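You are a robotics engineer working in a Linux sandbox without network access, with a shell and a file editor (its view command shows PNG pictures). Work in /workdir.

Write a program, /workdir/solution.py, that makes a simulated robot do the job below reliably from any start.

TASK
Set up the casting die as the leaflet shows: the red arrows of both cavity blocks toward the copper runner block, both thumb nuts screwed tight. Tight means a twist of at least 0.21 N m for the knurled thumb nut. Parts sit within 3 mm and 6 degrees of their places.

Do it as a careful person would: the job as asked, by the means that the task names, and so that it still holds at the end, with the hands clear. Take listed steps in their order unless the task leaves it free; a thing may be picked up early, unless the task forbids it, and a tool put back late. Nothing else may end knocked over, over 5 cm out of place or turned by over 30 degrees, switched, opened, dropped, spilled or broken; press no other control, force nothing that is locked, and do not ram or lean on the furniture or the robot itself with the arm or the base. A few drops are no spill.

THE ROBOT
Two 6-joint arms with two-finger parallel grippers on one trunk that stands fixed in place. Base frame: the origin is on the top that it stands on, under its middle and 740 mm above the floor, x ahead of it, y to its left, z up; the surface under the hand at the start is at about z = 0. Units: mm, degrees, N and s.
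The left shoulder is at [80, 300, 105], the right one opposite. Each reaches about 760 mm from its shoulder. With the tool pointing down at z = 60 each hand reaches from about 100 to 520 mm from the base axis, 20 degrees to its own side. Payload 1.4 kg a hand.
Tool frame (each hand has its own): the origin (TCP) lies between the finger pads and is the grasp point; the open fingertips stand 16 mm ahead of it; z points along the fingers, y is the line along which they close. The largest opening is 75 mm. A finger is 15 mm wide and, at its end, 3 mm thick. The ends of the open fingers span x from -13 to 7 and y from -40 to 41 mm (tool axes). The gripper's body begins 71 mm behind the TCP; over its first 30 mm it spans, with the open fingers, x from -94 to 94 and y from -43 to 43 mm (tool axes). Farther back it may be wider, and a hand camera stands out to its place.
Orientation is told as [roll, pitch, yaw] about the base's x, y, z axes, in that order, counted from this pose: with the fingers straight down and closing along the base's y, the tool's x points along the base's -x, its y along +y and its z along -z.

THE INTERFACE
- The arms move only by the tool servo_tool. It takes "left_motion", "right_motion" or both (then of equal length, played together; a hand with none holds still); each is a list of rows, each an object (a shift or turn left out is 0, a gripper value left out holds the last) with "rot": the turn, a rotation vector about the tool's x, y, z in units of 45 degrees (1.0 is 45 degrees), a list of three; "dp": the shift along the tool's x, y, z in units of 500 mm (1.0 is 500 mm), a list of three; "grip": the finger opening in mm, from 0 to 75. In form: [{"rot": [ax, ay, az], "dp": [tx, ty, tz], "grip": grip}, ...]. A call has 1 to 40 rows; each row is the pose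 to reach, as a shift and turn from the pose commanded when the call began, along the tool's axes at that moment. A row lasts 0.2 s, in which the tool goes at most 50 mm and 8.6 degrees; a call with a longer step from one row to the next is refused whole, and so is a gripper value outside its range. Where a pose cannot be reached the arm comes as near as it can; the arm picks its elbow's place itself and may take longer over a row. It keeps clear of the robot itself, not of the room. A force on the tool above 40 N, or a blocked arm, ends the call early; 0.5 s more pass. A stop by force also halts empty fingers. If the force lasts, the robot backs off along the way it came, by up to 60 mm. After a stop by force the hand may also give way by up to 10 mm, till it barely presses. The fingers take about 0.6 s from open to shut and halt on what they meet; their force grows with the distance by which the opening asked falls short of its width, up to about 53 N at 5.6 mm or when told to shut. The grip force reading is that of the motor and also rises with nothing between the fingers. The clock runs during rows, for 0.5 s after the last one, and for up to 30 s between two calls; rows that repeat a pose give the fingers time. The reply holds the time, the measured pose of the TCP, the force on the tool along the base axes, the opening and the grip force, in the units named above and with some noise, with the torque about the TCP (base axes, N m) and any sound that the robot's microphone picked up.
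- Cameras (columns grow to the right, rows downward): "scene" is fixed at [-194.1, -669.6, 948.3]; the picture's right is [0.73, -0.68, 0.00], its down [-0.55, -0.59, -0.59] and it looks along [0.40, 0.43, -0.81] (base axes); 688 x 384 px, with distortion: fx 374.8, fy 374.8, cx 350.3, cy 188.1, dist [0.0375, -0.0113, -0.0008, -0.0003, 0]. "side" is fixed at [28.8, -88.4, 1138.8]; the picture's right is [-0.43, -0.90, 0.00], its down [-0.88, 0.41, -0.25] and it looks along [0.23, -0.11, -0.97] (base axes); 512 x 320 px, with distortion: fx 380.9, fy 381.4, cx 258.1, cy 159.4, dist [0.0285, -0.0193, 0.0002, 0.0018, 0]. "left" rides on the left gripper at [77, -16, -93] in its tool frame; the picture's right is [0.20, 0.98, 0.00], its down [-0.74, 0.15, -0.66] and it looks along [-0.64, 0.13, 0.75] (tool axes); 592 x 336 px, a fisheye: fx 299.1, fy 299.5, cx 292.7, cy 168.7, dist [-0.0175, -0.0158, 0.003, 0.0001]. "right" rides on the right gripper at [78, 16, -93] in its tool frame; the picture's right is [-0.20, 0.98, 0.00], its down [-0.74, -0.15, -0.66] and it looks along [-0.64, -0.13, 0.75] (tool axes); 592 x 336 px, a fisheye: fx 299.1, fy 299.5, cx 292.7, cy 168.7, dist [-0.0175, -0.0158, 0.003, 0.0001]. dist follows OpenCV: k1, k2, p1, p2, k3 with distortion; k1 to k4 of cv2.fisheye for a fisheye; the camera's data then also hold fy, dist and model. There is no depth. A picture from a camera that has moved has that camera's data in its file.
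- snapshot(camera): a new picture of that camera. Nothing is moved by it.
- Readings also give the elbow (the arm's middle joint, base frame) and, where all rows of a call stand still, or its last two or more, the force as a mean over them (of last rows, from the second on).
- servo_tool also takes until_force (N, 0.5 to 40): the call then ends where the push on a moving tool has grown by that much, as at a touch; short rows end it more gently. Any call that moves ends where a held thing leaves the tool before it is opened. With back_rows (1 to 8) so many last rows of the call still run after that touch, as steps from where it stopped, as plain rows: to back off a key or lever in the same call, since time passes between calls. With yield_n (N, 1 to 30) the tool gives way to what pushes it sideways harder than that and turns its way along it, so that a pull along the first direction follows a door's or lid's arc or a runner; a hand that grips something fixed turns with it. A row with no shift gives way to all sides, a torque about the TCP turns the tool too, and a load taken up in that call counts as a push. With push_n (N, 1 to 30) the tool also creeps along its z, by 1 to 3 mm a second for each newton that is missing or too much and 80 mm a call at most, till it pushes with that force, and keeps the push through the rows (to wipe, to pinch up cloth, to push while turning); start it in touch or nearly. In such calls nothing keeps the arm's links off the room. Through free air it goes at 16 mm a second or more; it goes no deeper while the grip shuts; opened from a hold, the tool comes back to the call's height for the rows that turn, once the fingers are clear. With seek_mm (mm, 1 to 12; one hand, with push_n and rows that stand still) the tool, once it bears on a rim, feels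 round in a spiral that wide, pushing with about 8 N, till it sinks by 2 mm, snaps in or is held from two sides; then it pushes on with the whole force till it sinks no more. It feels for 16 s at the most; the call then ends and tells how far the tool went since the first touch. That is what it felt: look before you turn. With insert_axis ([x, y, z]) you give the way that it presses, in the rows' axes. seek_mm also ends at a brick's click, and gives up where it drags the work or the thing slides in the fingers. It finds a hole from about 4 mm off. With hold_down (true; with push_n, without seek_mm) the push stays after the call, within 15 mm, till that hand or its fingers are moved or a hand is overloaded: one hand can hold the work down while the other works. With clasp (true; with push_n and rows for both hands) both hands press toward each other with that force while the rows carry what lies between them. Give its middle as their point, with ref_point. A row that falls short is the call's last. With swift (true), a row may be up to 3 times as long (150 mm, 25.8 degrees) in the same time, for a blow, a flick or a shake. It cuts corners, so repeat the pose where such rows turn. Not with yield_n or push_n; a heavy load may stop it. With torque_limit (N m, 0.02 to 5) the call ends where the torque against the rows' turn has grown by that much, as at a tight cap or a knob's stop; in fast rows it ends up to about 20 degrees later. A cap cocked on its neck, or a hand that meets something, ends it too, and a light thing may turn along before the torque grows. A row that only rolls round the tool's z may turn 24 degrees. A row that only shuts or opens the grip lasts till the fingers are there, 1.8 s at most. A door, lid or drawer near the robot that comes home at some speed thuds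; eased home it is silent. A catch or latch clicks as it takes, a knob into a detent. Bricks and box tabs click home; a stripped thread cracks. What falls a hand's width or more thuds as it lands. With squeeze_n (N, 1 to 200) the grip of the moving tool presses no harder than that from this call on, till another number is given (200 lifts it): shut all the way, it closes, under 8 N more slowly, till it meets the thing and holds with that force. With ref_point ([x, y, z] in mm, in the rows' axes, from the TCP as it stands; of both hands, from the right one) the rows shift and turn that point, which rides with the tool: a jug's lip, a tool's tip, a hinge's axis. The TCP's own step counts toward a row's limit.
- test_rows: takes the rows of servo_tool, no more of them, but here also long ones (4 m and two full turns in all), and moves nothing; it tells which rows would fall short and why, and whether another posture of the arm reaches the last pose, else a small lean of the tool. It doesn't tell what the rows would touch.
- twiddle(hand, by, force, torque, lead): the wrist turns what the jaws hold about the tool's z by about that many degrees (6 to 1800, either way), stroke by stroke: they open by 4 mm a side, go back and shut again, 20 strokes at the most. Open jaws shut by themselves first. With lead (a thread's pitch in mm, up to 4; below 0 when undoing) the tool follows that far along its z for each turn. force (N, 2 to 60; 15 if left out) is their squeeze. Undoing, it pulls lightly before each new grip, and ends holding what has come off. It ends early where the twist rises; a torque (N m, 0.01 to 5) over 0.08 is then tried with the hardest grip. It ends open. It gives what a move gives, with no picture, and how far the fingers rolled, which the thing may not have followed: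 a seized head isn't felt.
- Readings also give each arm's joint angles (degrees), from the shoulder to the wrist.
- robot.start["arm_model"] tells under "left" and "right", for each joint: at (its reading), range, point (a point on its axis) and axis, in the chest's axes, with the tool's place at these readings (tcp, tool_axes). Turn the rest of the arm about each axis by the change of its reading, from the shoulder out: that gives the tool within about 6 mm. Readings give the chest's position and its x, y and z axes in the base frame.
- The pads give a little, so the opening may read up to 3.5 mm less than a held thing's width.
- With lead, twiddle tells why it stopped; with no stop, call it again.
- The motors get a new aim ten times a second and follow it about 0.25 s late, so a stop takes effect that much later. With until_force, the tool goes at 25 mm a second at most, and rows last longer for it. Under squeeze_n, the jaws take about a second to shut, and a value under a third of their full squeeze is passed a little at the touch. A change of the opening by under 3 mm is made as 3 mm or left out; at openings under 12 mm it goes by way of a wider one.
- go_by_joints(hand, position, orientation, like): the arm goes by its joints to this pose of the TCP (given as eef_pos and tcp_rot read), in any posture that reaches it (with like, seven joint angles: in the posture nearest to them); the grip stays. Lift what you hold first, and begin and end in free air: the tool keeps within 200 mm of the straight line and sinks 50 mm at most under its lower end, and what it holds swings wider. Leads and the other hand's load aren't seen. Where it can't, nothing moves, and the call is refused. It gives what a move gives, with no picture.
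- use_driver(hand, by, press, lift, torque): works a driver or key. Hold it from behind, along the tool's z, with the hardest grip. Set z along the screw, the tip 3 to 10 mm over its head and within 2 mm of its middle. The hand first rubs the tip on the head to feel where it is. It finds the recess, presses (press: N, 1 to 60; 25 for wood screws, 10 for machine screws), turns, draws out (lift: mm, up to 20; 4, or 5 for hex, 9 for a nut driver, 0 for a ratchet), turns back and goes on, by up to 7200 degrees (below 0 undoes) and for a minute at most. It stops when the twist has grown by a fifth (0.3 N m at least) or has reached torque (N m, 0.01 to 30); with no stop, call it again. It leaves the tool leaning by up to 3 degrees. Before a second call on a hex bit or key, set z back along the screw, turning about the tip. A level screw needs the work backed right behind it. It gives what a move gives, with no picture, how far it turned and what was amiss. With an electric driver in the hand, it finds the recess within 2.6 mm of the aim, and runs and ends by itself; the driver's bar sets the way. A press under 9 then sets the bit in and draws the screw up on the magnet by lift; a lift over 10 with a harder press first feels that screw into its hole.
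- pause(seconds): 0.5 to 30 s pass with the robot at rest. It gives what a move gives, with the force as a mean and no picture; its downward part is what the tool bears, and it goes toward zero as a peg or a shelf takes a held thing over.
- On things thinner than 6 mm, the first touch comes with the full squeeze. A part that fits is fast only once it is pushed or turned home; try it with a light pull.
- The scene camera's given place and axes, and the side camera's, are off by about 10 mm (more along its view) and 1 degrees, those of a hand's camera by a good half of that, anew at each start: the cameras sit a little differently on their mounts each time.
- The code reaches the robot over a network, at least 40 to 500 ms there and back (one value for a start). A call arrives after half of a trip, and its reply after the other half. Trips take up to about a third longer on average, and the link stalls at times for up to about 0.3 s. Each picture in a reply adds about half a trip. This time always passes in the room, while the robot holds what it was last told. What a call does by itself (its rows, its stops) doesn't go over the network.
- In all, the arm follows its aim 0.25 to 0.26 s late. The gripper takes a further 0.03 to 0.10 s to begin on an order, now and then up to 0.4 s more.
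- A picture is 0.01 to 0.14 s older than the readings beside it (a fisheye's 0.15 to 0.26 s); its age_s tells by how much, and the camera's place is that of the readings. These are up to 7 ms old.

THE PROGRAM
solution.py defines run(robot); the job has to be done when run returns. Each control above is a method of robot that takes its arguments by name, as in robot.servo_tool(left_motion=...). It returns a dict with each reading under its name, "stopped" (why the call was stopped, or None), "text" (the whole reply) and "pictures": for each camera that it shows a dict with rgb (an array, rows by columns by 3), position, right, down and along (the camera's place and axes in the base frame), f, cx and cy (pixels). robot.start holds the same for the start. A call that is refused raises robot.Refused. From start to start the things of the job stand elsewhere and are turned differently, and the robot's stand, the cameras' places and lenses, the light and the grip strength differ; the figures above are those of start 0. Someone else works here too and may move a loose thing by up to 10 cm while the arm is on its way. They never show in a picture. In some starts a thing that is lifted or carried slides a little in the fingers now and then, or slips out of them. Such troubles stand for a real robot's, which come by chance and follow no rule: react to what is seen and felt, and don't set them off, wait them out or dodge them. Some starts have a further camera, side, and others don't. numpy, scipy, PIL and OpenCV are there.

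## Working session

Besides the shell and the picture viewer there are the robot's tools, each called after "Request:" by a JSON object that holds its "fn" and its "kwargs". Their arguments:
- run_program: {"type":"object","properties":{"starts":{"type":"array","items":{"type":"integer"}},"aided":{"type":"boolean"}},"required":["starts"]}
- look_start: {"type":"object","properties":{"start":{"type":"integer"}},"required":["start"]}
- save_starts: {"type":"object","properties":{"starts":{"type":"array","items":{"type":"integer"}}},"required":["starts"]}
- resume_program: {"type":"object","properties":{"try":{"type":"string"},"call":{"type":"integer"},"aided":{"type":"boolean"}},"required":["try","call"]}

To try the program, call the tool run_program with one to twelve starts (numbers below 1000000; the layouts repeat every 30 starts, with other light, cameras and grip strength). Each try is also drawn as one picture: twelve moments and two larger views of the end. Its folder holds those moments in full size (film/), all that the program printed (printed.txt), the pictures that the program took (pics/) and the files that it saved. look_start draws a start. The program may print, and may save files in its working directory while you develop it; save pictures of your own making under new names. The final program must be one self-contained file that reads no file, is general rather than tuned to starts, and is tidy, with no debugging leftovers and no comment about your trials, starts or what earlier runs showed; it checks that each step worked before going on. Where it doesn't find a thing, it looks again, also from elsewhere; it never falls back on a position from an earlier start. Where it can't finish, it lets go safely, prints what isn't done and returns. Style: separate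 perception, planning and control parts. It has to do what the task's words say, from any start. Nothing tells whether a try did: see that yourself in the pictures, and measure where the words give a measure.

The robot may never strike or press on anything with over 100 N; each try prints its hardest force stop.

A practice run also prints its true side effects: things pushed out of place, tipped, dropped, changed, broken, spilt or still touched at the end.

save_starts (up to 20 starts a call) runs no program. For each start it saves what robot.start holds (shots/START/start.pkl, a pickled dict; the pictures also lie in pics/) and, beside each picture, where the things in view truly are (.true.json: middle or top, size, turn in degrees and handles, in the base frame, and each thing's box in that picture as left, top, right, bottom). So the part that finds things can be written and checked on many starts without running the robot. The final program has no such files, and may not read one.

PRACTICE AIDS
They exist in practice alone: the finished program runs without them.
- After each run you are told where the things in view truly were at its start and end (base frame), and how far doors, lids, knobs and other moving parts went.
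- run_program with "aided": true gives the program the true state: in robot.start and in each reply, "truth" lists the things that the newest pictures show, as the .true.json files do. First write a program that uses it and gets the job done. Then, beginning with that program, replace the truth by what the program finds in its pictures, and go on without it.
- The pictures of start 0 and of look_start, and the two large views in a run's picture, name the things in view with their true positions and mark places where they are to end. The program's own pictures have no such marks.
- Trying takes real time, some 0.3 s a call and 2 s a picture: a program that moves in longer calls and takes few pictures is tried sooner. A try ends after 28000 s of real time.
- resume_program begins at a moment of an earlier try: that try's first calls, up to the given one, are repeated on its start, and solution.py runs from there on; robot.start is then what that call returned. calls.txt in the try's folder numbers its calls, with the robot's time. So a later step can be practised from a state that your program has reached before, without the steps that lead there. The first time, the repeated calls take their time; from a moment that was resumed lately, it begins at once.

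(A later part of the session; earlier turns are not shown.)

```bash
cd /workdir && cat src/38_eyes.py src/36_finder.py
```

```text
# ======================================================================================
# Perception: keeping the world up to date
# ======================================================================================

WELL_BACKED = 0.42


def backed(sightings):
    """Each sighting with its score raised by the best two that agree with it from other pictures."""
    for sighting in sightings:
        others = sorted((other.score for other in sightings
                         if other.kind is sighting.kind and other.rest == sighting.rest and other.picture is not sighting.picture
                         and length(other.middle - sighting.middle) < 9), reverse=True)
        yield sighting, sighting.score + 0.25 * sum(others[:2])


class Eyes:
    """Reads pictures into the world."""

    def __init__(self, world):
        self.world, self.doubted = world, []

    @contextlib.contextmanager
    def doubting(self, place):
        """In here nothing is sighted at this place."""
        self.doubted = [place]
        try:
            yield
        finally:
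            self.doubted = []

    def enter(self, picture):
        """Sets the world to the picture's posture and blinds the pixels that the fingers cover."""
        world, side = self.world, picture.side
        world.set_posture(side, *picture.posture)
        view = world.view(side, world.fingers[side])[0]
        fingers = picture.silhouette(finger_shape(picture.gap, inverse(view)[:3, 3]), view)
        picture.blind = (cv2.dilate(fingers, np.ones((5, 5))) | picture.rim) > 0
        picture.grey = (cv2.erode(fingers, np.ones((9, 9))) > picture.rim)

    def find_fingers(self, picture):
        """Learns from the fingers' outlines how the camera sits on the hand."""
        world, side = self.world, picture.side
        world.set_posture(side, *picture.posture)
        picture.blind = picture.rim > 0
        picture.blind[285:] = True
        view, covariance = world.expect(side, world.fingers[side])
        shape = finger_shape(picture.gap, inverse(view)[:3, 3])
        shape.solids = []
        start = view
        for scale in (1.0, 0.2):
            start = start @ from_twist(Edges(picture, shape, start, ()).search(covariance * scale, 45))
        world.absorb(side, world.fingers[side], match_shape(picture, shape, view, covariance, start=start))

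    def blockers(self, picture, view, kind, body=None):
        """The followed bodies that may hide a part of a thing, with their poses in the camera's frame."""
        camera = inverse(self.world.camera(picture.side)[0])
        middle, found = apply(view, kind.middle), []
        for other in self.world.bodies:
            other_view = camera @ self.world.pose(other)
            centre = apply(other_view, other.kind.middle)
            share = np.clip(centre @ middle / (middle @ middle), 0, 1)
            if other is not body and length(centre - share * middle) < (length(kind.size) + length(other.kind.size)) / 2:
                found.append((other.kind.shape, other_view))
        return found

    def match(self, picture, body):
        """Matches a body where it is expected, and farther round if that fits badly; None if it hardly shows."""
        best = None
        for leeway in (0, 0.9):
            view, covariance = self.world.expect(picture.side, body, leeway)
            middle = apply(view, body.kind.middle)
            if middle[2] < 0.3 * length(middle) or length(middle) > 520:
                return None
            match = match_shape(picture, body.kind.shape, view, covariance, self.blockers(picture, view, body.kind, body))
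            if match and (match.seen > 0.3 or match.count > 40) and (not best or match.support > best.support + 0.08):
                best = match
            if not best or best.support > 0.66:
                break
        return best

    def follow(self, picture, bodies):
        """Takes in where the picture shows these bodies. Returns whether it does, for each that it ought to show."""
        shown = {}
        for body in bodies:
            match = self.match(picture, body)
            if match:
                shown[body] = (match.support * body.trust > body.kind.least_support
                               and self.world.absorb(picture.side, body, match))
                if shown[body] and body.kind is CAVITY and body.parent is None and tilt_of(self.world.pose(body)) < 20:
                    self.read_arrows(picture, body)
        return shown

    def covered(self, picture, bodies):
        """The pixels of these bodies, with a margin."""
        camera, mask = inverse(self.world.camera(picture.side)[0]), np.zeros_like(picture.rim)
        for body in bodies:
            view = camera @ self.world.pose(body)
            if view[2, 3] > 0.3 * length(view[:3, 3]):
                mask |= picture.silhouette(body.kind.shape, view)
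        return cv2.dilate(mask, np.ones((5, 5))) > 0

    def sight(self, picture, kinds, fallen=False, widest=3.5, deviation=ON_BENCH):
        """Everything in the picture that may be a thing of these kinds."""
        world, sightings = self.world, []
        camera, colours = world.camera(picture.side)[0], picture.colours(picture.grey)
        taken = self.covered(picture, [body for body in world.bodies if body.kind not in LANDMARKS])
        colours = {name: mask & ~taken for name, mask in colours.items()}
        for kind in kinds:
            for patch, rest in itertools.product(patches(colours[kind.colour]), kind.rests[:None if fallen else kind.usual]):
                floor = self.floor_under(picture, camera, patch, kind)
                score, pose = place_outline(picture, camera, colours, patch, kind, rest, floor, widest) or (0, None)
                for pose in kind.lookalikes(rest, pose) if score else []:
                    view, covariance = world.expect_at(picture.side, kind, pose, deviation)
                    match = match_shape(picture, kind.shape, view, covariance, within=4 if kind in LANDMARKS else 2)
                    if match:
                        sightings.append(Sighting(kind, rest, pose, score * match.support, picture, match, deviation))
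        return sightings

    def sight_riders(self, picture, kinds):
        """The round things that may stand on the loose plate, even where they blend with what is behind them."""
        world, sightings = self.world, []
        camera, colours = world.camera(picture.side)[0], picture.colours(picture.grey)
        spots = [apply(world.pose(plate), (x, y, 0)) for plate in world.of_kind(PLATE) if not plate.fitted
                 for x in range(-126, 127, 14) for y in range(-21, 22, 14)]
        for kind, spot in itertools.product((kind for kind in kinds if kind.round), spots):
            pose = kind.resting(STANDING, *spot[:2], 0, PLATE.size[2])
            pixels = picture.project(apply(inverse(camera) @ pose, kind.shape.probes))
            if length(spot - camera[:3, 3]) < 400 and picture.lookup(colours[kind.colour], pixels).mean() > 0.6:
                match = match_shape(picture, kind.shape, *world.expect_at(picture.side, kind, pose, ON_BENCH), within=2)
                if match:
                    pose = kind.resting(STANDING, *(camera @ match.view)[:2, 3], 0, PLATE.size[2])
                    sightings.append(Sighting(kind, STANDING, pose, match.support * match.seen, picture, match, ON_BENCH))
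        return sightings

    def floor_under(self, picture, camera, patch, kind):
        """The height of what a thing lies on: the bench or one of the big things."""
        floor = 0.0
        for body in self.world.bodies if kind not in LANDMARKS else []:
            if body.kind in LANDMARKS:
                pose = self.world.pose(body)
                top = pose[2, 3] + body.kind.size[2]
                spot = on_level(camera, picture.rays(patch[:, 0].mean(axis=0)), top + min(kind.size) * 0.6)
                if np.all(np.abs(apply(inverse(pose), (*spot, top))[:2]) < np.array(body.kind.size[:2]) / 2):
                    floor = max(floor, top)
        return floor

    def take_landmarks(self, pictures, kinds):
        """Starts following the big things, best sightings first; they also reveal the arms' errors."""
        world, sightings = self.world, []
        for picture in pictures if kinds else []:
            self.enter(picture)
            sightings += self.sight(picture, kinds)
        for sighting in sorted(sightings, key=lambda sighting: -sighting.match.support * sighting.match.seen):
            if sighting.match.support > 0.58 and sighting.match.seen > 0.5:
                self.enter(sighting.picture)
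                self.confirm((world.of_kind(sighting.kind) or [world.add(sighting.kind, sighting.pose)])[0], sighting)

    def confirm(self, body, sighting):
        """Takes a sighting in as one of this body, which may be followed half a turn round."""
        match = sighting.match
        if (inverse(sighting.pose) @ self.world.pose(body))[0, 0] < 0:
            flip = adjoint(turn(z=180))
            match = replace(match, view=match.view @ turn(z=180), information=flip.T @ match.information @ flip,
                            pull=flip.T @ match.pull)
        self.world.absorb(sighting.picture.side, body, match)

    def adopt(self, sighting):
        """Starts following what was sighted."""
        self.enter(sighting.picture)
        body = self.world.add(sighting.kind, sighting.pose, None, sighting.deviation)
        self.confirm(body, sighting)
        return body

    def calibrate(self, side, pictures):
        """Lays the big things on their colours in all of an arm's pictures at once, however wrong its readings are."""
        world, scenes = self.world, []
        slots = slice(world.errors[side]["offset"].start, world.errors[side]["base"].stop)
        for picture in (picture for picture in pictures if picture.side == side):
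            self.enter(picture)
            colours = picture.colours(picture.grey)
            for body in world.bodies:
                view, slopes = world.view(side, body)
                if body.kind in LANDMARKS and length(view[:3, 3]) < 520 and view[2, 3] > 0.3 * length(view[:3, 3]):
                    scenes.append((picture, body, view, slopes[:, slots], colours[body.kind.colour]))

        def merit(guesses):
            return sum(colour_fit(picture, body.kind, view, guesses @ slopes.T, mask)
                       for picture, body, view, slopes, mask in scenes) / len(scenes) ** 0.5

        if not scenes:
            return
        guess, matches = narrow_down([merit] * 8, world.covariance[slots, slots]), []
        for picture, body, view, slopes, _ in scenes:
            self.enter(picture)
            view = view @ from_twist(slopes @ guess)
            blockers = self.blockers(picture, view, body.kind, body)
            matches.append((match_shape(picture, body.kind.shape, view, world.expect(side, body)[1], blockers, within=4),
                            picture, body))
        for match, picture, body in sorted((each for each in matches if each[0]), key=lambda each: -each[0].support):
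            if match.support > 0.55 and match.seen > 0.3:
                self.enter(picture)
                world.absorb(side, body, match)

    def sight_all(self, pictures, kinds, sight):
        """The sightings in these pictures with their backing, the best first."""
        sightings = []
        for picture in pictures if kinds else []:
            self.enter(picture)
            sightings += filter(self.vacant, sight(picture, kinds))
        return sorted(backed(sightings), key=lambda pair: -pair[1])

    def take_loose(self, pictures, kinds):
        """Adds the missing bodies of these kinds that the pictures show best."""
        for sighting, backing in self.sight_all(pictures, kinds, self.sight):
            if backing > WELL_BACKED and self.world.missing([sighting.kind]) and self.vacant(sighting):
                self.adopt(sighting)

    def take_stray(self, pictures, kind, near=None):
        """Adds a missing body, however it lies; the rival sightings are each tried against all pictures."""
        verdicts = []
        fallen = partial(self.sight, fallen=True)
        for sight, credit in ((fallen, 1.0), (partial(fallen, widest=60), 1.0), (partial(fallen, deviation=ASLANT), 0.8),
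                              (self.sight_riders, 1.0)):
            rivals = []
            for sighting, backing in self.sight_all(pictures, [kind], sight):
                if (len(rivals) < 12 and sighting.score > 0.12 and not any(sighting.resembles(rival) for rival, _ in rivals)
                        and (near is None or length((sighting.middle - near)[:2]) < 150)):
                    rivals.append((sighting, backing))
            for rival, backing in rivals:
                evidence, support = self.trial(rival, pictures)
                if evidence > 12 and support > kind.least_support + (0.03 if backing > WELL_BACKED else 0.08):
                    verdicts.append((evidence * credit, rival))
        return self.adopt(max(verdicts, key=lambda verdict: verdict[0])[1]) if verdicts else None

    def trial(self, sighting, pictures):
        """How much speaks for a sighting in the pictures taken nearest to it, and its mean support there."""
        def distance(picture):
            return length(self.world.chains[picture.side].pose(picture.posture[0])[:3, 3] - sighting.middle)

        evidence, worth = 0.0, 1e-9
        with self.world.supposing():
            body = self.adopt(sighting)
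            for picture in sorted(pictures, key=distance)[:4]:
                self.enter(picture)
                match = self.match(picture, body)
                if match:
                    fits = match.support > 0.3 and self.world.absorb(picture.side, body, match)
                    evidence, worth = evidence + match.worth * min(match.support, 1 if fits else 0.3), worth + match.worth
        return (evidence - 0.3 * worth) * (1.0 if any(sighting.rest) else 1.08), evidence / worth

    def vacant(self, sighting):
        """Whether neither the robot nor a followed body is where this thing was sighted."""
        middle, world = sighting.middle, self.world
        if length(middle[:2]) < 55 or any(length(middle - place) < 25 for place in self.doubted):
            return False
        for chain in world.chains.values():
            if chain.radius(middle) < 55 or np.all(np.abs(middle - chain.foot)[:2] < FOOT_PLATE + 4):
                return False
        for body in world.bodies:
            outside = np.abs(apply(inverse(world.pose(body)), middle) - body.kind.middle) - np.array(body.kind.size) / 2
            if outside.max() < min(sighting.kind.size) * 0.3:
                return False
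        return True

    def take_pillars(self, pictures):
        """Looks into each hole of the stand for the pillars that are still missing."""
        world = self.world
        for stand in world.of_kind(STAND) if world.missing([PILLAR]) else []:
            spots = [world.pose(stand) @ shift(x, 0, STAND_FLOOR) for x in STAND_HOLES]
            supports = [[] for _ in spots]
            for picture in pictures:
                self.enter(picture)
                view, covariance = world.expect(picture.side, stand)
                for x, support in zip(STAND_HOLES, supports):
                    spot = shift(x, 0, STAND_FLOOR)
                    carry = adjoint(inverse(spot))
                    doubt = carry @ covariance @ carry.T + doubt_about(PILLAR, spot, IN_STAND)
                    match = match_shape(picture, PILLAR.shape, view @ spot, doubt, [(STAND.shape, view)])
                    if match and match.seen > 0.5 and length(match.view[:3, 3]) < 420:
                        support.append(match.support)
            scores = [np.sum(support) / (len(support) + 0.3) for support in supports]
            for index in np.argsort(scores)[::-1]:
                taken = any(length((world.pose(body) - spots[index])[:3, 3]) < 20 for body in world.of_kind(PILLAR))
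                if scores[index] > 0.24 and not taken and world.missing([PILLAR]):
                    world.add(PILLAR, spots[index], stand, IN_STAND)

    def read_arrows(self, picture, body):
        """Votes on which end of a cavity block its red arrows are at, and turns its frame to them."""
        view = self.world.view(picture.side, body)[0]
        redness = cv2.GaussianBlur(np.log((picture.rgb[..., 0] + 6) / (picture.rgb[..., 1] + 6)), (0, 0), 1.0)
        top = CAVITY.shape.points * (0.8, 0.8, 0) + (0, 0, CAVITY.size[2])
        plain = np.median(picture.lookup(redness, picture.project(apply(view, top))))
        for end in (1, -1):
            pixels = picture.project(apply(view, ARROW_SPOTS * (end, 1, 1)))
            red = (picture.lookup(redness, pixels) - plain > 0.15)[picture.shows(pixels)]
            body.arrow_votes += end * (2 * red.sum() - len(red))
        if body.arrow_votes < 0:
            self.world.flip(body)
            body.arrow_votes *= -1
# ======================================================================================
# Perception: finding things that are not followed yet
# ======================================================================================


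@dataclass
class Sighting:
    kind: Kind
    rest: tuple
    pose: np.ndarray
    score: float
    picture: Picture
    match: Match
    deviation: np.ndarray

    @property
    def middle(self):
        return apply(self.pose, self.kind.middle)

    def resembles(self, other):
        return self.rest == other.rest and length(self.middle - other.middle) < 5 and self.pose[:3, 2] @ other.pose[:3, 2] > 0.9


def on_level(camera, rays, z):
    """Where rays given in the camera's frame meet a level plane."""
    rays = rays @ camera[:3, :3].T
    return camera[:2, 3] + rays[..., :2] * ((z - camera[2, 3]) / np.minimum(rays[..., 2], -0.05))[..., None]


def patches(mask, least=25):
    """The outlines of a mask's connected patches."""
    mask = cv2.morphologyEx(mask.astype(np.uint8), cv2.MORPH_CLOSE, np.ones((3, 3)))
    contours, _ = cv2.findContours(cv2.morphologyEx(mask, cv2.MORPH_OPEN, np.ones((2, 2))),
                                   cv2.RETR_EXTERNAL, cv2.CHAIN_APPROX_NONE)
    return [contour for contour in contours if cv2.contourArea(contour) >= least]


def shadow_of(kind, pose, eye, level):
    """The outline that a thing throws on a level plane as seen from `eye`."""
    corners = apply(pose, kind.shape.corners[kind.shape.corners[:, 2] <= kind.size[2] + 0.1])
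    points = eye[:2] + (corners[:, :2] - eye[:2]) * ((level - eye[2]) / (corners[:, 2:] - eye[2]))
    return cv2.convexHull(points.astype(np.float32))[:, 0]


def colour_fit(picture, kind, view, twists, mask):
    """For each twist of a big thing, how well its top lies on its colour and the bench round it beside that."""
    half = np.array(kind.size) / 2
    grid = np.array(list(itertools.product(np.linspace(-1, 1, 7), (-1, 1), (0,))))
    ends = np.array([(-1, 0, 0), (1, 0, 0)])
    inside = np.vstack([grid, ends]) * (half - 7) + (0, 0, kind.size[2])
    points = np.vstack([inside, np.vstack([grid, ends]) * (half + 8 + kind.size[2])])
    moved = points + twists[:, None, :3] + np.cross(twists[:, None, 3:] * RAD, points)
    verdicts = np.where(picture.blind, 0, np.where(mask, 1, -1)).astype(np.int8)
    verdicts = picture.lookup(verdicts, picture.project(apply(view, moved)))
    return verdicts[:, :len(inside)].mean(axis=1) - np.maximum(verdicts[:, len(inside):], 0).mean(axis=1)


def place_outline(picture, camera, colours, patch, kind, rest, floor, widest):
    """Slides and turns a thing's outline over a patch of its colour: the best pose and its score, or None.

    The patch may be up to `widest` times as large as the outline.
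    """
    eye, level = camera[:3, 3], apply(kind.resting(rest, 0, 0, 0, floor), kind.middle)[2]
    border = on_level(camera, picture.rays(patch[:, 0]), level)
    middle = (border.min(axis=0) + border.max(axis=0)) / 2
    area = cv2.contourArea(shadow_of(kind, kind.resting(rest, *middle, 0, floor), eye, level))
    share = cv2.contourArea(border.astype(np.float32)) / area
    if length(middle - eye[:2]) > 2.2 * (eye[2] - level) or not 0.3 < share < widest:
        return None

    cell = area ** 0.5 / 18
    reach = int((length(kind.size) * 0.5 + kind.size[2] * 0.6) / cell) + 4
    low, high = border.min(axis=0) - reach * cell, border.max(axis=0) + reach * cell
    grid = np.stack(np.meshgrid(*(np.arange(a, b, cell) for a, b in zip(low, high)), [level]), axis=-1)[:, :, 0]
    pixels = picture.project(apply(inverse(camera), grid))
    filled = cv2.drawContours(colours[kind.colour].astype(np.uint8), [patch], 0, 1, -1) > 0
    inside = picture.sample(np.select([filled, colours["wood"], picture.blind], [1, -1, 0], -0.2).astype(np.float32), pixels)
    outside = picture.sample(np.select([filled, colours["wood"], picture.blind], [-1, 1, 0], 0.5).astype(np.float32), pixels)

    yaws = np.arange(0, 360 if kind.round else 180, 4 if kind in LANDMARKS else 12)
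    if kind.round and rest[0] % 180 == 0:
        yaws = yaws[:1]
    best = (0.0, None)
    for yaw in yaws:
        outline = (shadow_of(kind, kind.resting(rest, *middle, yaw, floor), eye, level) - middle) / cell + reach
        core = cv2.fillConvexPoly(np.zeros((2 * reach + 1,) * 2, np.float32), (outline * 16 + 0.5).astype(np.int32), 1, shift=4)
        ring = cv2.dilate(core, np.ones((7, 7))) - core
        scores = (cv2.matchTemplate(inside, core / core.sum(), cv2.TM_CCORR)
                  + cv2.matchTemplate(outside, ring / max(ring.sum(), 1), cv2.TM_CCORR)) / 2
        _, score, _, place = cv2.minMaxLoc(scores)
        if score > best[0]:
            best = (score, kind.resting(rest, *(low + (np.array(place) + reach) * cell), yaw, floor))
    return best if best[0] > 0.4 else None
```

```bash
cd /workdir && cat src/34_world.py src/24_kinds.py src/26_die.py; cat dev/replay.py
```

```text
# ======================================================================================
# Perception: the filter
# ======================================================================================

SIDES = ("left", "right")
FRICTION_LAG = np.array([0.35, 0.95, 1.0, 0.6, 0.65, 0.6])

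# What keeps an arm's true pose from its readings: (mean, standard deviation) of six numbers each.
ARM_ERRORS = {
    "offset": (0, [1.7, 0.7, 0.7, 2.8, 2, 2.8]),
    "base": ([0, 0, -1, 0, -0.9, 0], [2, 2, 3, 0.4, 0.5, 0.7]),
    "mount": (0, [3.5, 3.5, 8, 0.4, 0.4, 0.4]),
    "backlash": ([-0.13, -0.02, 0, -0.03, -0.16, -0.25], [0.04, 0.02, 0.02, 0.04, 0.05, 0.08]),
    "sag": ([0, 0.8, 0.5, 4, 4, 4], [0.01, 0.5, 0.5, 2, 2, 2]),
    "play": (0, [0.06, 0.03, 0.03, 0.07, 0.09, 0.13]),
}
MODEL_DOUBT = np.diag(np.square([0.15, 0.15, 0.2, 0.2, 0.2, 0.1]))
ON_BENCH = np.array([10, 10, 0.1, 0.1, 0.1, 6])
ASLANT = np.array([10, 10, 6, 10, 10, 6])
SLID = np.array([4.0, 0.4, 4.0, 1.5, 10.0, 1.5])
IN_STAND = np.array([0.7, 0.7, 0.3, 1.2, 1.2, 0.1])


def opposite(side):
    return SIDES[side == "left"]


def doubt_about(kind, pose, deviation, axes=None):
    """The covariance of a pose that may shift along and turn about given axes through the thing's middle."""
    frame = np.eye(4) if axes is None else axes.copy()
    frame[:3, 3] = apply(pose, kind.middle)
    spread = adjoint(inverse(pose) @ frame) * deviation
    return spread @ spread.T


class Body:
    """A thing whose pose is followed. It rests on the bench (no parent), on a body or in a hand (a side)."""

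    def __init__(self, kind, slot):
        self.kind, self.slot = kind, slot
        self.parent, self.origin = None, np.eye(4)
        self.fitted = False
        self.arrow_votes = 0
        self.fallen = False      # whether it may lie in any way, once it is lost
        self.trust = 1.0         # grows when it was missed in vain; then less support will do


class World:
    """A Kalman filter over the errors of both arms and the poses of all bodies."""

    def __init__(self, chains, mounts):
        self.chains, self.mounts = chains, mounts
        self.mean, self.covariance = np.zeros(0), np.zeros((0, 0))
        self.errors = {side: {name: self.allot(*prior) for name, prior in ARM_ERRORS.items()} for side in SIDES}
        self.trunk = trunk_shape([chain.foot for chain in chains.values()])
        self.postures = {}
        self.bodies = []
        self.fingers = {side: Body(None, self.allot(0, 0.3)) for side in SIDES}
        for side, fingers in self.fingers.items():
            fingers.parent = side

    def allot(self, mean, deviation):
        slot = slice(len(self.mean), len(self.mean) + 6)
        self.mean, self.covariance = np.pad(self.mean, (0, 6)), np.pad(self.covariance, (0, 6))
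        self.reset(slot, mean, np.diag(np.ones(6) * np.square(deviation)))
        return slot

    def reset(self, slot, mean, covariance):
        self.mean[slot] = mean
        self.covariance[slot] = self.covariance[:, slot] = 0
        self.covariance[slot, slot] = covariance

    def add(self, kind, pose, parent=None, deviation=ON_BENCH):
        body = Body(kind, self.allot(0, 1))
        self.bodies.append(body)
        self.put(body, pose, parent, deviation)
        return body

    def put(self, body, pose, parent=None, deviation=ON_BENCH, axes=None):
        """Starts a body afresh at a pose in the base frame; `deviation` is along the base's axes or `axes`."""
        body.parent, body.origin = parent, inverse(self.frame(parent)[0]) @ pose
        self.reset(body.slot, 0, doubt_about(body.kind, pose, deviation, axes))

    @contextlib.contextmanager
    def supposing(self):
        """What is learnt in here is forgotten afterwards."""
        kept = self.mean.copy(), self.covariance.copy(), dict(self.postures), list(self.bodies)
        yield
        self.mean, self.covariance, self.postures, self.bodies = kept

    def shake(self, body, deviation):
        """Allows that a body has moved a little."""
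        self.covariance[body.slot, body.slot] += doubt_about(body.kind, self.pose(body), deviation)

    def flip(self, body):
        """Turns a body's frame half round about its z."""
        change = np.eye(len(self.mean))
        change[body.slot, body.slot] = adjoint(turn(z=180))
        body.origin = body.origin @ turn(z=180)
        self.mean, self.covariance = change @ self.mean, change @ self.covariance @ change.T

    def of_kind(self, kind):
        return [body for body in self.bodies if body.kind is kind]

    def missing(self, kinds):
        return [kind for kind in kinds if len(self.of_kind(kind)) < kind.count]

    def lose(self, body):
        """Stops following a body; its origin keeps where it was last."""
        self.put(body, self.pose(body))
        self.bodies.remove(body)

    def set_posture(self, side, joints, lag):
        """Tells where an arm is now. The play in its joints is partly kept over a short move."""
        if side in self.postures:
            kept = np.exp(-np.abs(joints - self.postures[side][0]) / 1.5)
            slot, scale = self.errors[side]["play"], np.ones(len(self.mean))
            scale[slot] = kept
            self.mean *= scale
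            self.covariance *= np.outer(scale, scale)
            self.covariance[slot, slot] += np.diag((1 - kept ** 2) * np.square(ARM_ERRORS["play"][1]))
        self.postures[side] = (np.array(joints), np.clip(lag / FRICTION_LAG, -1, 1))

    def true_forward(self, side, joints, lag=0.0):
        """The tool's true pose at these readings, and the twists of the joints."""
        return self.tool_at(side, joints, lag)[:2]

    def solve(self, side, target, seed=None, margin=3.0):
        """The readings at which the tool truly is at `target`, or None."""
        chain = self.chains[side]
        if seed is None:
            seed = chain.solve(target, margin=-12) if chain.radius(target[:3, 3]) < 720 else None
        return None if seed is None else chain.solve(target, seed, lambda joints: self.true_forward(side, joints), margin)

    def tool_at(self, side, joints, lag):
        chain, errors = self.chains[side], {name: self.mean[slot] for name, slot in self.errors[side].items()}
        pose, twists = chain.forward(joints)
        x, y, _ = apply(pose, (-30, 0, -90))
        levers = -(twists[2] / RAD + twists[3] * y - twists[4] * x) / 1000
        pose, twists = chain.forward(joints + errors["offset"] + errors["backlash"] * lag + errors["sag"] * levers
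                                     + errors["play"])
        base = shift(*chain.foot) @ from_twist(errors["base"]) @ shift(*-chain.foot)
        return base @ pose, adjoint(base) @ twists, levers

    def frame(self, owner):
        """The pose of the bench, a hand or a body, and its twists for a change of each number in the filter."""
        slopes = np.zeros((6, len(self.mean)))
        if owner is None:
            return np.eye(4), slopes
        if owner in SIDES:
            (joints, lag), slots = self.postures[owner], self.errors[owner]
            pose, twists, levers = self.tool_at(owner, joints, lag)
            slopes[:, slots["offset"]] = slopes[:, slots["play"]] = twists
            slopes[:, slots["backlash"]], slopes[:, slots["sag"]] = twists * lag, twists * levers
            slopes[:, slots["base"]] = adjoint(shift(*self.chains[owner].foot))
            return pose, slopes
        pose, slopes = self.frame(owner.parent)
        return self.chained(pose @ owner.origin, slopes, owner.slot)

    def chained(self, pose, slopes, slot):
        moved = pose @ from_twist(self.mean[slot])
        pivot = pose.copy()
        pivot[:3, 3] = moved[:3, 3]
        slopes[:, slot] = adjoint(pivot)
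        return moved, slopes

    def pose(self, owner):
        return self.frame(owner)[0]

    def middle(self, body):
        return apply(self.pose(body), body.kind.middle)

    def camera(self, side):
        pose, slopes = self.frame(side)
        return self.chained(pose @ self.mounts[side], slopes, self.errors[side]["mount"])

    def view(self, side, body):
        """A body's pose in a camera's frame, and its slopes in the body's own frame."""
        (camera, camera_slopes), (pose, slopes) = self.camera(side), self.frame(body)
        return inverse(camera) @ pose, adjoint(inverse(pose)) @ (slopes - camera_slopes)

    def leeway(self, side, body):
        """What may put a body well off where a camera expects it: it slid in the hand, or the joints played."""
        more = np.zeros_like(self.covariance)
        if body.parent == side and body.kind:
            more[body.slot, body.slot] = doubt_about(body.kind, self.pose(body), SLID, self.pose(side))
        else:
            slot = self.errors[side]["play"]
            more[slot, slot] = np.diag(np.square(ARM_ERRORS["play"][1])) * 49
        return more

    def expect(self, side, body, leeway=0.0):
        """A body's pose in a camera's frame and its covariance, with a share of the leeway."""
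        view, slopes = self.view(side, body)
        return view, slopes @ (self.covariance + leeway ** 2 * self.leeway(side, body)) @ slopes.T

    def expect_at(self, side, kind, pose, deviation):
        """Like `expect`, for a thing that is not followed yet."""
        camera, slopes = self.camera(side)
        slopes = adjoint(inverse(pose)) @ slopes
        return inverse(camera) @ pose, slopes @ self.covariance @ slopes.T + doubt_about(kind, pose, deviation)

    def make_room_for(self, side, body, match):
        """Allows as much of the leeway as a match needs; False if even all of it can't explain the match."""
        for share in (0, 0.3, 0.6, 1):
            view, covariance = self.expect(side, body, share)
            urge = match.pull + match.information @ to_twist(inverse(view) @ match.view)
            spread = match.information + match.information @ (covariance + MODEL_DOUBT) @ match.information
            if urge @ np.linalg.solve(spread + 1e-3 * np.eye(6), urge) < (16 if share < 1 else 30):
                self.covariance += share ** 2 * self.leeway(side, body)
                return True
        return False

    def absorb(self, side, body, match):
        """Takes a match in, as an iterated Kalman step, unless it is too surprising."""
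        if not self.make_room_for(side, body, match):
            return False
        before = self.mean.copy()
        for _ in range(3):
            view, slopes = self.view(side, body)
            shared = self.covariance @ slopes.T
            gain = shared @ np.linalg.inv(np.eye(6) + match.information @ slopes @ shared)
            misfit = to_twist(inverse(match.view) @ view) + slopes @ (before - self.mean)
            self.mean = before + gain @ (match.pull - match.information @ misfit)
        self.covariance -= gain @ match.information @ shared.T
        self.covariance = (self.covariance + self.covariance.T) / 2
        return True

    def loosen(self, factor):
        """Forgets some of what was learnt, so that new pictures count for more."""
        self.covariance *= factor
STANDING = (0, 0)


@dataclass(eq=False)
class Kind:
    """A sort of thing on the bench. Its frame is at the middle of its foot, x along the die."""
    name: str
    shape: Shape
    count: int
    colour: str
    size: tuple
    period: float                # the turn about z after which it looks the same; 0 if it is round
    weight: float = 0.0
    grip_height: float = 0.0     # where the pads take it, above its foot
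    bite: float = 0.0            # how far the fingertips reach past that point
    closings: tuple = (0,)       # the turns of the hand in which it can be taken; 0 closes along its y
    rests: tuple = (STANDING,)   # the tilts about y and x in which it may lie, the usual ones first
    usual: int = 1               # how many of them need no fall
    tipping: float = 14.0        # let go at up to this tilt, it drops onto its foot
    reversible: bool = False     # whether it looks the same upside down
    least_support: float = 0.4   # the share of its edges that a picture has to bear out

    @property
    def round(self):
        return self.period == 0

    @property
    def middle(self):
        return np.array([0, 0, self.size[2] / 2])

    @property
    def sides(self):
        """The rests in which it lies on a side."""
        return [rest for rest in self.rests if 90 in np.abs(rest)]

    @cached_property
    def spins(self):
        """The turns after which it looks the same."""
        flips = [np.eye(4)] + [shift(z=self.size[2]) @ turn(y=180)] * self.reversible
        return np.array([flip @ turn(z=angle) for flip in flips for angle in np.arange(0, 360, self.period or 15)])

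    def on_floor(self, pose, floor=0.0):
        """A pose raised or lowered till the thing touches the floor."""
        return shift(z=floor - apply(pose, self.shape.corners)[:, 2].min()) @ pose

    def resting(self, rest, x, y, yaw, floor=0.0):
        """Its pose when it lies in one of its rests (tilts about y and x), its middle over x, y."""
        return self.on_floor(flat(x, y, yaw) @ turn(y=rest[0]) @ turn(x=rest[1]) @ shift(*-self.middle), floor)

    def lookalikes(self, rest, pose):
        """The poses in a rest that have the outline of this one."""
        if self.round or self.reversible or rest[0] == 180 or not any(rest):
            return [pose]
        middle = apply(pose, self.middle)
        return [pose, shift(*middle) @ turn(z=180) @ shift(*-middle) @ pose]


BLOCK_RESTS = ((0, 0), (0, 90), (90, 0), (180, 0))

BOLSTER = Kind("bolster", bolster_shape(), 1, "grey", (270, 90, 22), 180)
STAND = Kind("pin stand", stand_shape(), 1, "brown", (220, 52, 22), 180)
PLATE = Kind("clamp plate", plate_shape(), 1, "blue", (264, 52, 12), 180, 5.0, 7.5, 4.5,
             rests=BLOCK_RESTS[:1], reversible=True)
COPPER = Kind("copper runner block", copper_shape(), 1, "copper", (28, 50, 38), 180, 5.0, 29, 9, (0, 90), BLOCK_RESTS)
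CAVITY = Kind("cavity block", cavity_shape(), 2, "pale", (69.8, 49.4, 20), 360, 5.2, 14.5, 5, (0, 180),
              BLOCK_RESTS + ((0, -90), (-90, 0)))
CORE = Kind("slot core", core_shape(), 2, "brass", (37.4, 15.4, 19), 180, 0.9, 14, 4, (0, 90), BLOCK_RESTS)
COVER = Kind("cover block", cover_shape(), 2, "dark", (69.1, 49.8, 12), 180, 2.6, 7.5, 4,
             rests=BLOCK_RESTS[:3], reversible=True)
PILLAR = Kind("guide pillar", turned_shape([(4, 0, 2, 5), (5, 2, 60, 5), (5, 60, 62, 4)]), 2, "pale",
              (10, 10, 62), 0, 0.4, 52, 8, rests=((90, 0),), tipping=0, reversible=True, least_support=0.33)
BUSH = Kind("sprue bush", turned_shape([(7, 0, 11.5, 7), (13.7, 11.5, 24, 13.7)], 9.7), 1, "brass",
            (27.4, 27.4, 24), 0, 0.5, 18.5, 3.5, rests=((0, 0), (90, 0), (60, 0), (180, 0)), usual=3, tipping=9)
CONE = Kind("pouring cone", turned_shape([(8.3, 0, 12, 8.3), (20.7, 20.7, 36, 20.7)], 17.2), 1, "pale",
            (41.4, 41.4, 36), 0, 0.5, 29, 7, rests=((0, 0), (90, 0), (59, 0), (180, 0)), usual=3, tipping=7)
WASHER = Kind("thick washer", turned_shape([(9.9, 0, 11.7, 9.9)], 4.5, 4.5), 2, "pale", (19.8, 19.8, 11.7), 0, 0.2, 7.5, 4,
              rests=((0, 0), (90, 0)), reversible=True, least_support=0.37)
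NUT = Kind("thumb nut", turned_shape([(7.5, 0, 5, 7.5), (14.7, 5, 14, 14.7)], 4.4, 4.4), 2, "brass",
           (29, 29, 14), 0, 0.5, 9, 5.5, rests=((0, 0), (90, 0), (180, 0)))

LANDMARKS = (BOLSTER, PLATE, STAND)
LOOSE = (COPPER, CAVITY, CORE, COVER, BUSH, CONE, WASHER, NUT)
# ======================================================================================
# Models: the die
# ======================================================================================


@dataclass
class Stage:
    """A moment of fitting a part, told in the frame of its seat."""
    place: tuple
    lean: tuple = (0, 0)         # how far its sides toward x and y are lowered, in degrees
    push: tuple = (0, 0, 0)
    stay: int = 0
    ceiling: float = np.inf      # a part that is still higher than this afterwards is caught on something

    @property
    def pose(self):
        return shift(*self.place) @ turn(-self.lean[1], self.lean[0])

    def mapped(self, matrix, lean_share):
        return replace(self, place=(*matrix @ self.place[:2], self.place[2]), lean=lean_share * matrix @ self.lean,
                       push=(*matrix @ self.push[:2], self.push[2]))


def entry(height, lean, slide, back=2.0):
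    """The fits are close and have no lead-in. So the part comes down leaning and a little short of its
    place, its low edge dips in, and it is slid on till the walls have lined it up."""
    return [Stage((*-back * np.sign(slide), height - 3.5), lean, stay=1),
            Stage((0, 0, height - 2), lean, (*slide, -2.5), 6)]


def upright(height, slide=(0, 0)):
    return [Stage((0, 0, height), (0, 0), (*slide, -2.5), 2, height + 3.5)]


def home(ceiling=1.8):
    return [Stage((0, 0, 0), (0, 0), (0, 0, -5), 4, ceiling)]


def centred():
    """The end of a loose fit, where nothing but the hand keeps the part in the middle."""
    return home(np.inf) + [Stage((0, 0, 0), (0, 0), (0, 0, -0.7), 4, 3)]


EITHER_SIDE = [np.diag([1, y]) for y in (1, -1)]
ANY_CORNER = [np.diag([x, y]) for x in (1, -1) for y in (1, -1)]
ANY_WAY = [turn(z=angle)[:2, :2] for angle in range(0, 360, 45)]


@dataclass(eq=False)
class Seat:
    """A part's place on the bolster. Its x points toward the middle of the die."""
    kind: Kind
    x: float
    z: float
    lane: list                   # points that lead down to just over the die
    stages: list
    variants: list               # the mirrorings and turns in which the stages can be played
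    body: object = None

    @property
    def pose(self):
        return flat(self.x, 0, 180 if self.x > 0 else 0, self.z)


def leaflet():
    """The steps of the leaflet after the bolster, each with the seats that it fills."""
    def pair(kind, x, *more):
        return [Seat(kind, x, *more), Seat(kind, -x, *more)]

    against_copper = [Stage((0, -2, 11), (0, 5), (1, 0, 0), 2), Stage((0, -2, 5), (0, 5), (1, 0, -1.5)),
                      Stage((0, 0, 4), (0, 5), (0.7, 2, -2.5), 6)]
    onto_stud = entry(30, (-12, 0), (1.0, 0), 2.0) + upright(24, (0.5, 0))
    return [
        [Seat(COPPER, 0, 10, [(0, 0, 40), (0, 0, 22)],
              entry(12, (8, 5), (0.5, 2)) + entry(6, (8, 1), (2, 0.5), 1.0) + upright(1, (1, 0)) + home(), ANY_CORNER)],
        pair(CAVITY, 49.5, 16, [(14, 0, 56), (-4, 0, 44), (-4, 0, 17)], against_copper + upright(1) + home(), EITHER_SIDE),
        pair(CORE, 49.5, 28, [(0, 0, 38), (0, 0, 18)],
             entry(5.8, (4, 10), (1.3, 1.3), 1.5) + upright(1, (0.5, 0.5)) + home(), ANY_CORNER),
        pair(COVER, 49.5, 36, [(9, 0, 34), (0, 0, 22)], [Stage((-0.5, 0, 9), (-3.5, 0), (0, 0, -2), 4)] + home(), EITHER_SIDE[:1]),
        pair(PILLAR, PILLAR_X, 6, [(-10, 0, 42), (0, 0, 26)],
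             entry(16, (10, 0), (1.0, 0), 2.0) + upright(10, (0.5, 0)) + home(4), ANY_WAY),
        [Seat(PLATE, 0, 48, [(0, 0, 62), (0, 0, 52)],
              entry(42, (0, -9), (0, 2), 1.5) + upright(34, (0, 0.7)) + upright(15) + home(), EITHER_SIDE)],
        [Seat(BUSH, 0, 48, [(0, 0, 45), (0, 0, 21)], entry(12, (8, 0), (0.7, 0), 1.0) + upright(5) + centred(), ANY_WAY)],
        [Seat(CONE, 0, 65, [(0, 0, 38), (0, 0, 17)], entry(7, (6, 0), (0.7, 0), 1.0) + upright(1) + centred(), ANY_WAY)],
        pair(WASHER, STUD_X, 60, [(0, 0, 50), (0, 0, 39)], onto_stud + centred(), ANY_WAY),
        pair(NUT, STUD_X, 72, [(0, 0, 38), (0, 0, 27)], entry(18, (-10, 0), (1.0, 0), 2.0) + upright(12) + upright(6.5), ANY_WAY),
    ]
import sys,os,glob,pickle,cv2,numpy as np
sys.path.insert(0,'/workdir')
from tools_montage import montage
G={'__name__':'solx'}
import types;M=types.ModuleType('solx');sys.modules['solx']=M;G=M.__dict__
exec(compile(open('/workdir/sol.py').read()+'\n'+open('/workdir/dev/rec.py').read(),'sol','exec'),G)
from solx import *
Body.trust=1.0;Eyes.doubted=[]
class End(BaseException): pass
class Fake:
    class Refused(Exception): pass
    def __init__(s,run):
        s.dir=glob.glob(f'/workdir/runs/{run}*')[0];s.start,s.log=pickle.load(open(s.dir+'/log.pkl','rb'));s.i=0;s.stop=10**9
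        s.first=int(open(s.dir+'/printed.txt').read().split('calls ')[-1].split()[0])-len(s.log)
    def __getattr__(s,name):
        def g(**kw):
            if name=='test_rows' and (s.i>=len(s.log) or s.log[s.i][0]!=name): return {'text':'every row is in reach'}
            while name!='test_rows' and s.i<len(s.log) and s.log[s.i][0]=='test_rows': s.i+=1
            if s.i>=min(s.stop-s.first,len(s.log)): raise End()
            n,k,o=s.log[s.i];s.i+=1;assert n==name,(s.i,n,name)
            o=dict(o);o['pictures']={k:{**p,'rgb':cv2.imdecode(p['rgb'],1)} for k,p in o['pictures'].items()};return o
        return g
def at(run,ck):
    r=Fake(run);G['_R'][0]=r;job=G['restore'](f'{r.dir}/ck_{ck}.pkl');r.i=r.base-r.first;return r,job
def shots(run):
    """(world state before the look, picture, bodies) saved by dbg"""
    d=glob.glob(f'/workdir/runs/{run}*')[0];return sorted(glob.glob(d+'/ck_look*.pkl'),key=lambda f:int(f.split('look')[-1][:-4]))
def shot(run,n):
    r=Fake(run);G['_R'][0]=r;W,side,posture,gap,bodies=G['restore'](f'{r.dir}/ck_look{n}.pkl')
    p=r.log[n-1-r.first][2]['pictures'][side];p=Picture({**p,'rgb':cv2.imdecode(p['rgb'],1)},side,posture,gap);E=Eyes(W);E.enter(p)
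    return W,E,p,bodies
def show(p,items,scale=4,crop=True,pad=25):
    im=cv2.resize(p.rgb[...,::-1].astype(np.uint8),None,fx=scale,fy=scale,interpolation=cv2.INTER_CUBIC);U=[]
    for shape,view,col,*bl in items:
        px=Edges(p,shape,view,bl[0] if bl else ()).pixels;U.append(px)
        for u in px: cv2.circle(im,tuple(np.round(((u+.5)*scale-.5)*16).astype(int).tolist()),16,col,-1,cv2.LINE_AA,4)
    if crop and len(U[0]):
        lo=((U[0].min(0)-pad).clip(0)*scale).astype(int);hi=((U[0].max(0)+pad)*scale).astype(int);im=im[lo[1]:hi[1],lo[0]:hi[0]]
    return im
def rectify(p,view,z,xr,yr,s=10):
    g=np.stack(np.meshgrid(np.arange(-xr,xr,1/s)+.5/s,np.arange(yr,-yr,-1/s)-.5/s,[z]),-1)[:,:,0]
    im=p.sample(p.rgb,p.project(apply(view,g)),cv2.INTER_CUBIC).clip(0,255).astype(np.uint8)[...,::-1].copy()
    for x in range(-xr//5*5,xr,5):
        for y in range(-yr//5*5,yr,5): cv2.circle(im,(int((x+xr)*s),int((yr-y)*s)),1+(x%10==0 and y%10==0)+(x==0 or y==0),(0,255,0),-1)
    return im
```

```bash
cd /workdir && cat t67.py; python3 t67.py 047_start131 808 827 | head; sed -n 808,812p runs/047_start131/calls.txt | cut -c1-200
```

```text
from dev.replay import *
run=sys.argv[1];r=Fake(run);ims=[]
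a,b=map(int,sys.argv[2:4])
for i in range(a-1,b):
    name,kw,o=r.log[i-r.first]
    if name=='snapshot':
        im=cv2.imdecode(list(o['pictures'].values())[0]['rgb'],1)[...,::-1].copy();cv2.putText(im,str(i+1),(5,25),0,.8,(0,255,0),2);ims.append(im)
montage(ims,'v/f.png',min(3,len(ims)),1)
808 969.4 s servo_tool
809 969.6 s snapshot
810 973.0 s servo_tool
811 974.4 s servo_tool
812 977.7 s servo_tool
```

View /workdir/v/f.png

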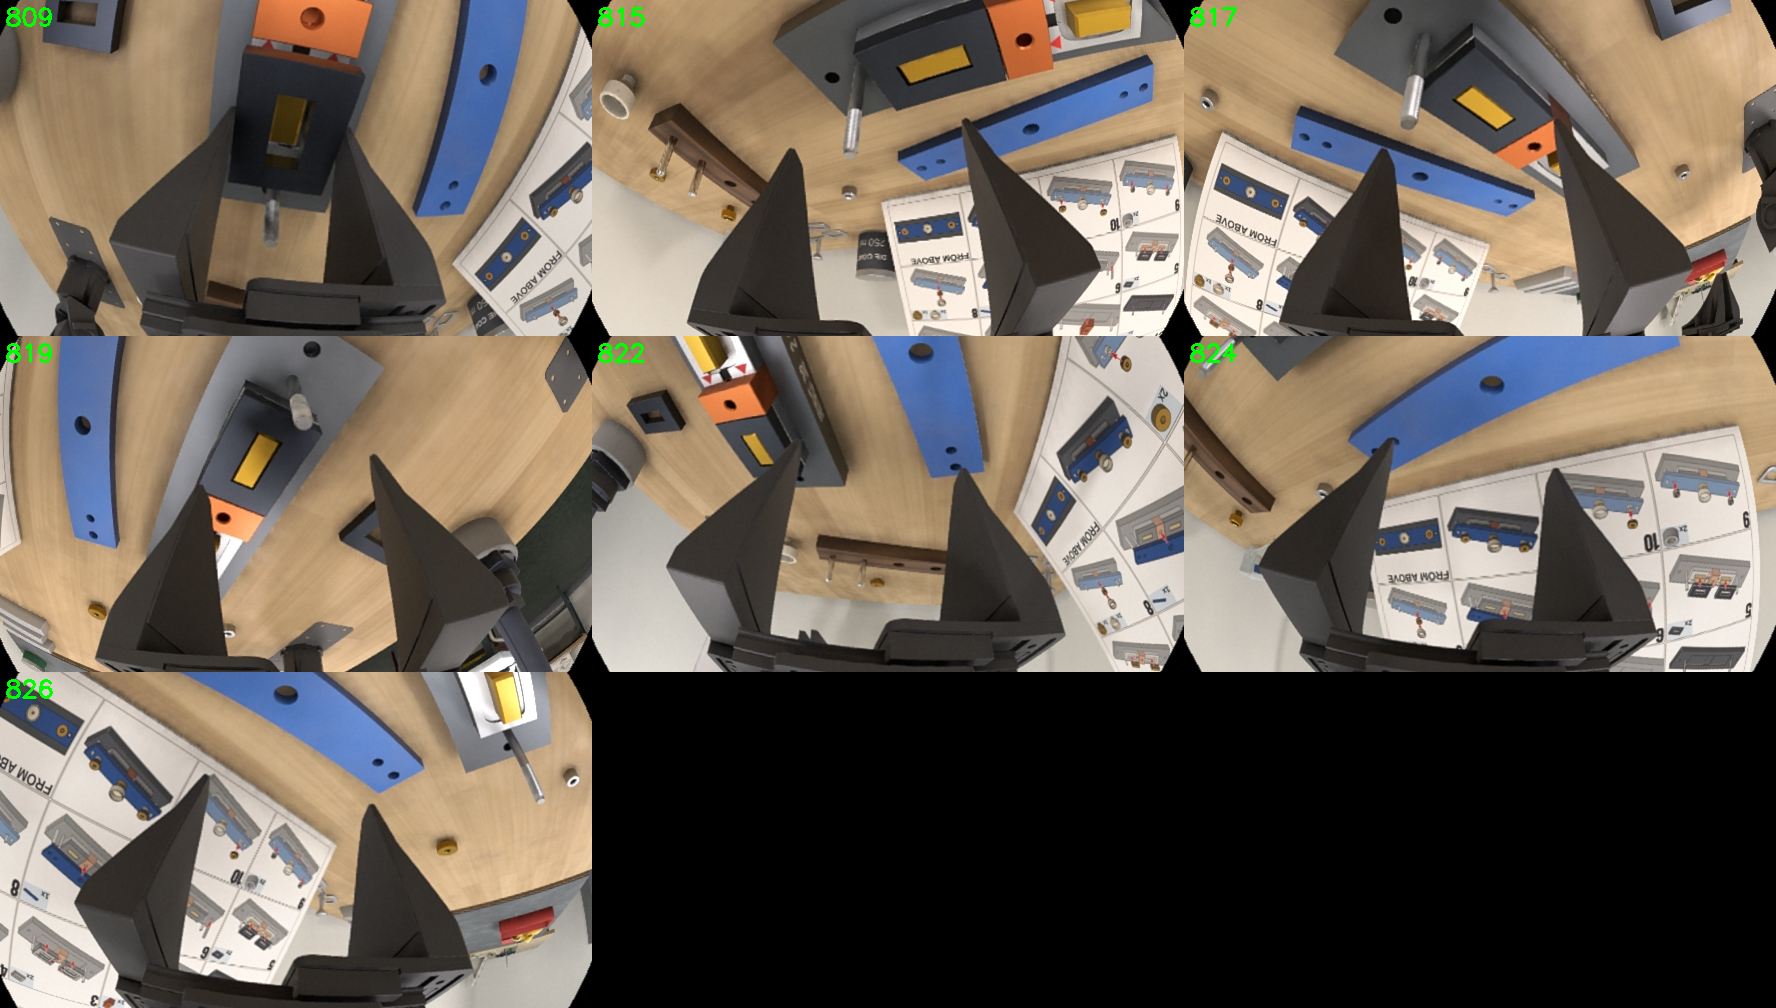

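```bash
cd /workdir && for f in runs/04[0-9]*/trace.txt runs/03[5-9]*/trace.txt; do grep -n -B2 "slipped\|isn't seen in the hand\|isn't in its seat" $f | grep -v "STOPPED\|^--" | cut -c1-130 | sed "s|^|$(dirname $f | cut -c6-) |"; done | head -90
```

```text
042_start76 151-  474 look 3 / 3 0.76/0.69   gap 71.6 w 0.0
042_start76 153:476 TROUBLE the clamp plate slipped out of the hand
042_start80 68-  253 look 2 / 2 0.70/1.00   gap 57.7 w 0.0
042_start80 70:256 TROUBLE the slot core slipped out of the hand
043_start74 275-  2121 look 1 / 1 0.53/1.00   gap 49.3 w 0.0
043_start74 277:2124 TROUBLE the thumb nut slipped out of the hand
043_start83 36-  400 look 6 / 6 0.63/1.00   gap 68.9 w 0.0
043_start83 38:407 TROUBLE the cavity block slipped out of the hand
043_start83 46-  510 look 5 / 5 0.59/1.00   gap 69.6 w 0.0
043_start83 48:517 TROUBLE the cavity block slipped out of the hand
045_start112 79-  548 look 1 / 1 0.64/1.00   gap 35.8 w 0.0
045_start112 81:550 TROUBLE the slot core slipped out of the hand
045_start113 51-  454 look 4 / 4 0.58/1.00   gap 35.6 w 0.0
045_start113 53:456 TROUBLE the slot core slipped out of the hand
047_start121 70-  618 look 3 / 3 0.69/1.00   gap 35.8 w 0.0
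047_start121 72:620 TROUBLE the slot core slipped out of the hand
047_start121 166-  1125 look 4 / 4 0.65/1.00   gap 47.8 w 0.0
047_start121 168:1128 TROUBLE the sprue bush slipped out of the hand
047_start131 86-  809 look 6 / 6 0.62/0.83 0.53/0.16  [-0.0 0.2 18.7 -0.0 -3.7 -0.1] gap 49.7 w 2.8
047_start131 88:810 TROUBLE the cover block slipped out of the hand
047_start141 167-  1117 look 2 / 2 0.63/1.00   gap 47.6 w 0.0
047_start141 169:1120 TROUBLE the sprue bush slipped out of the handgrep: runs/03[5-9]*/trace.txt: No such file or directory
```

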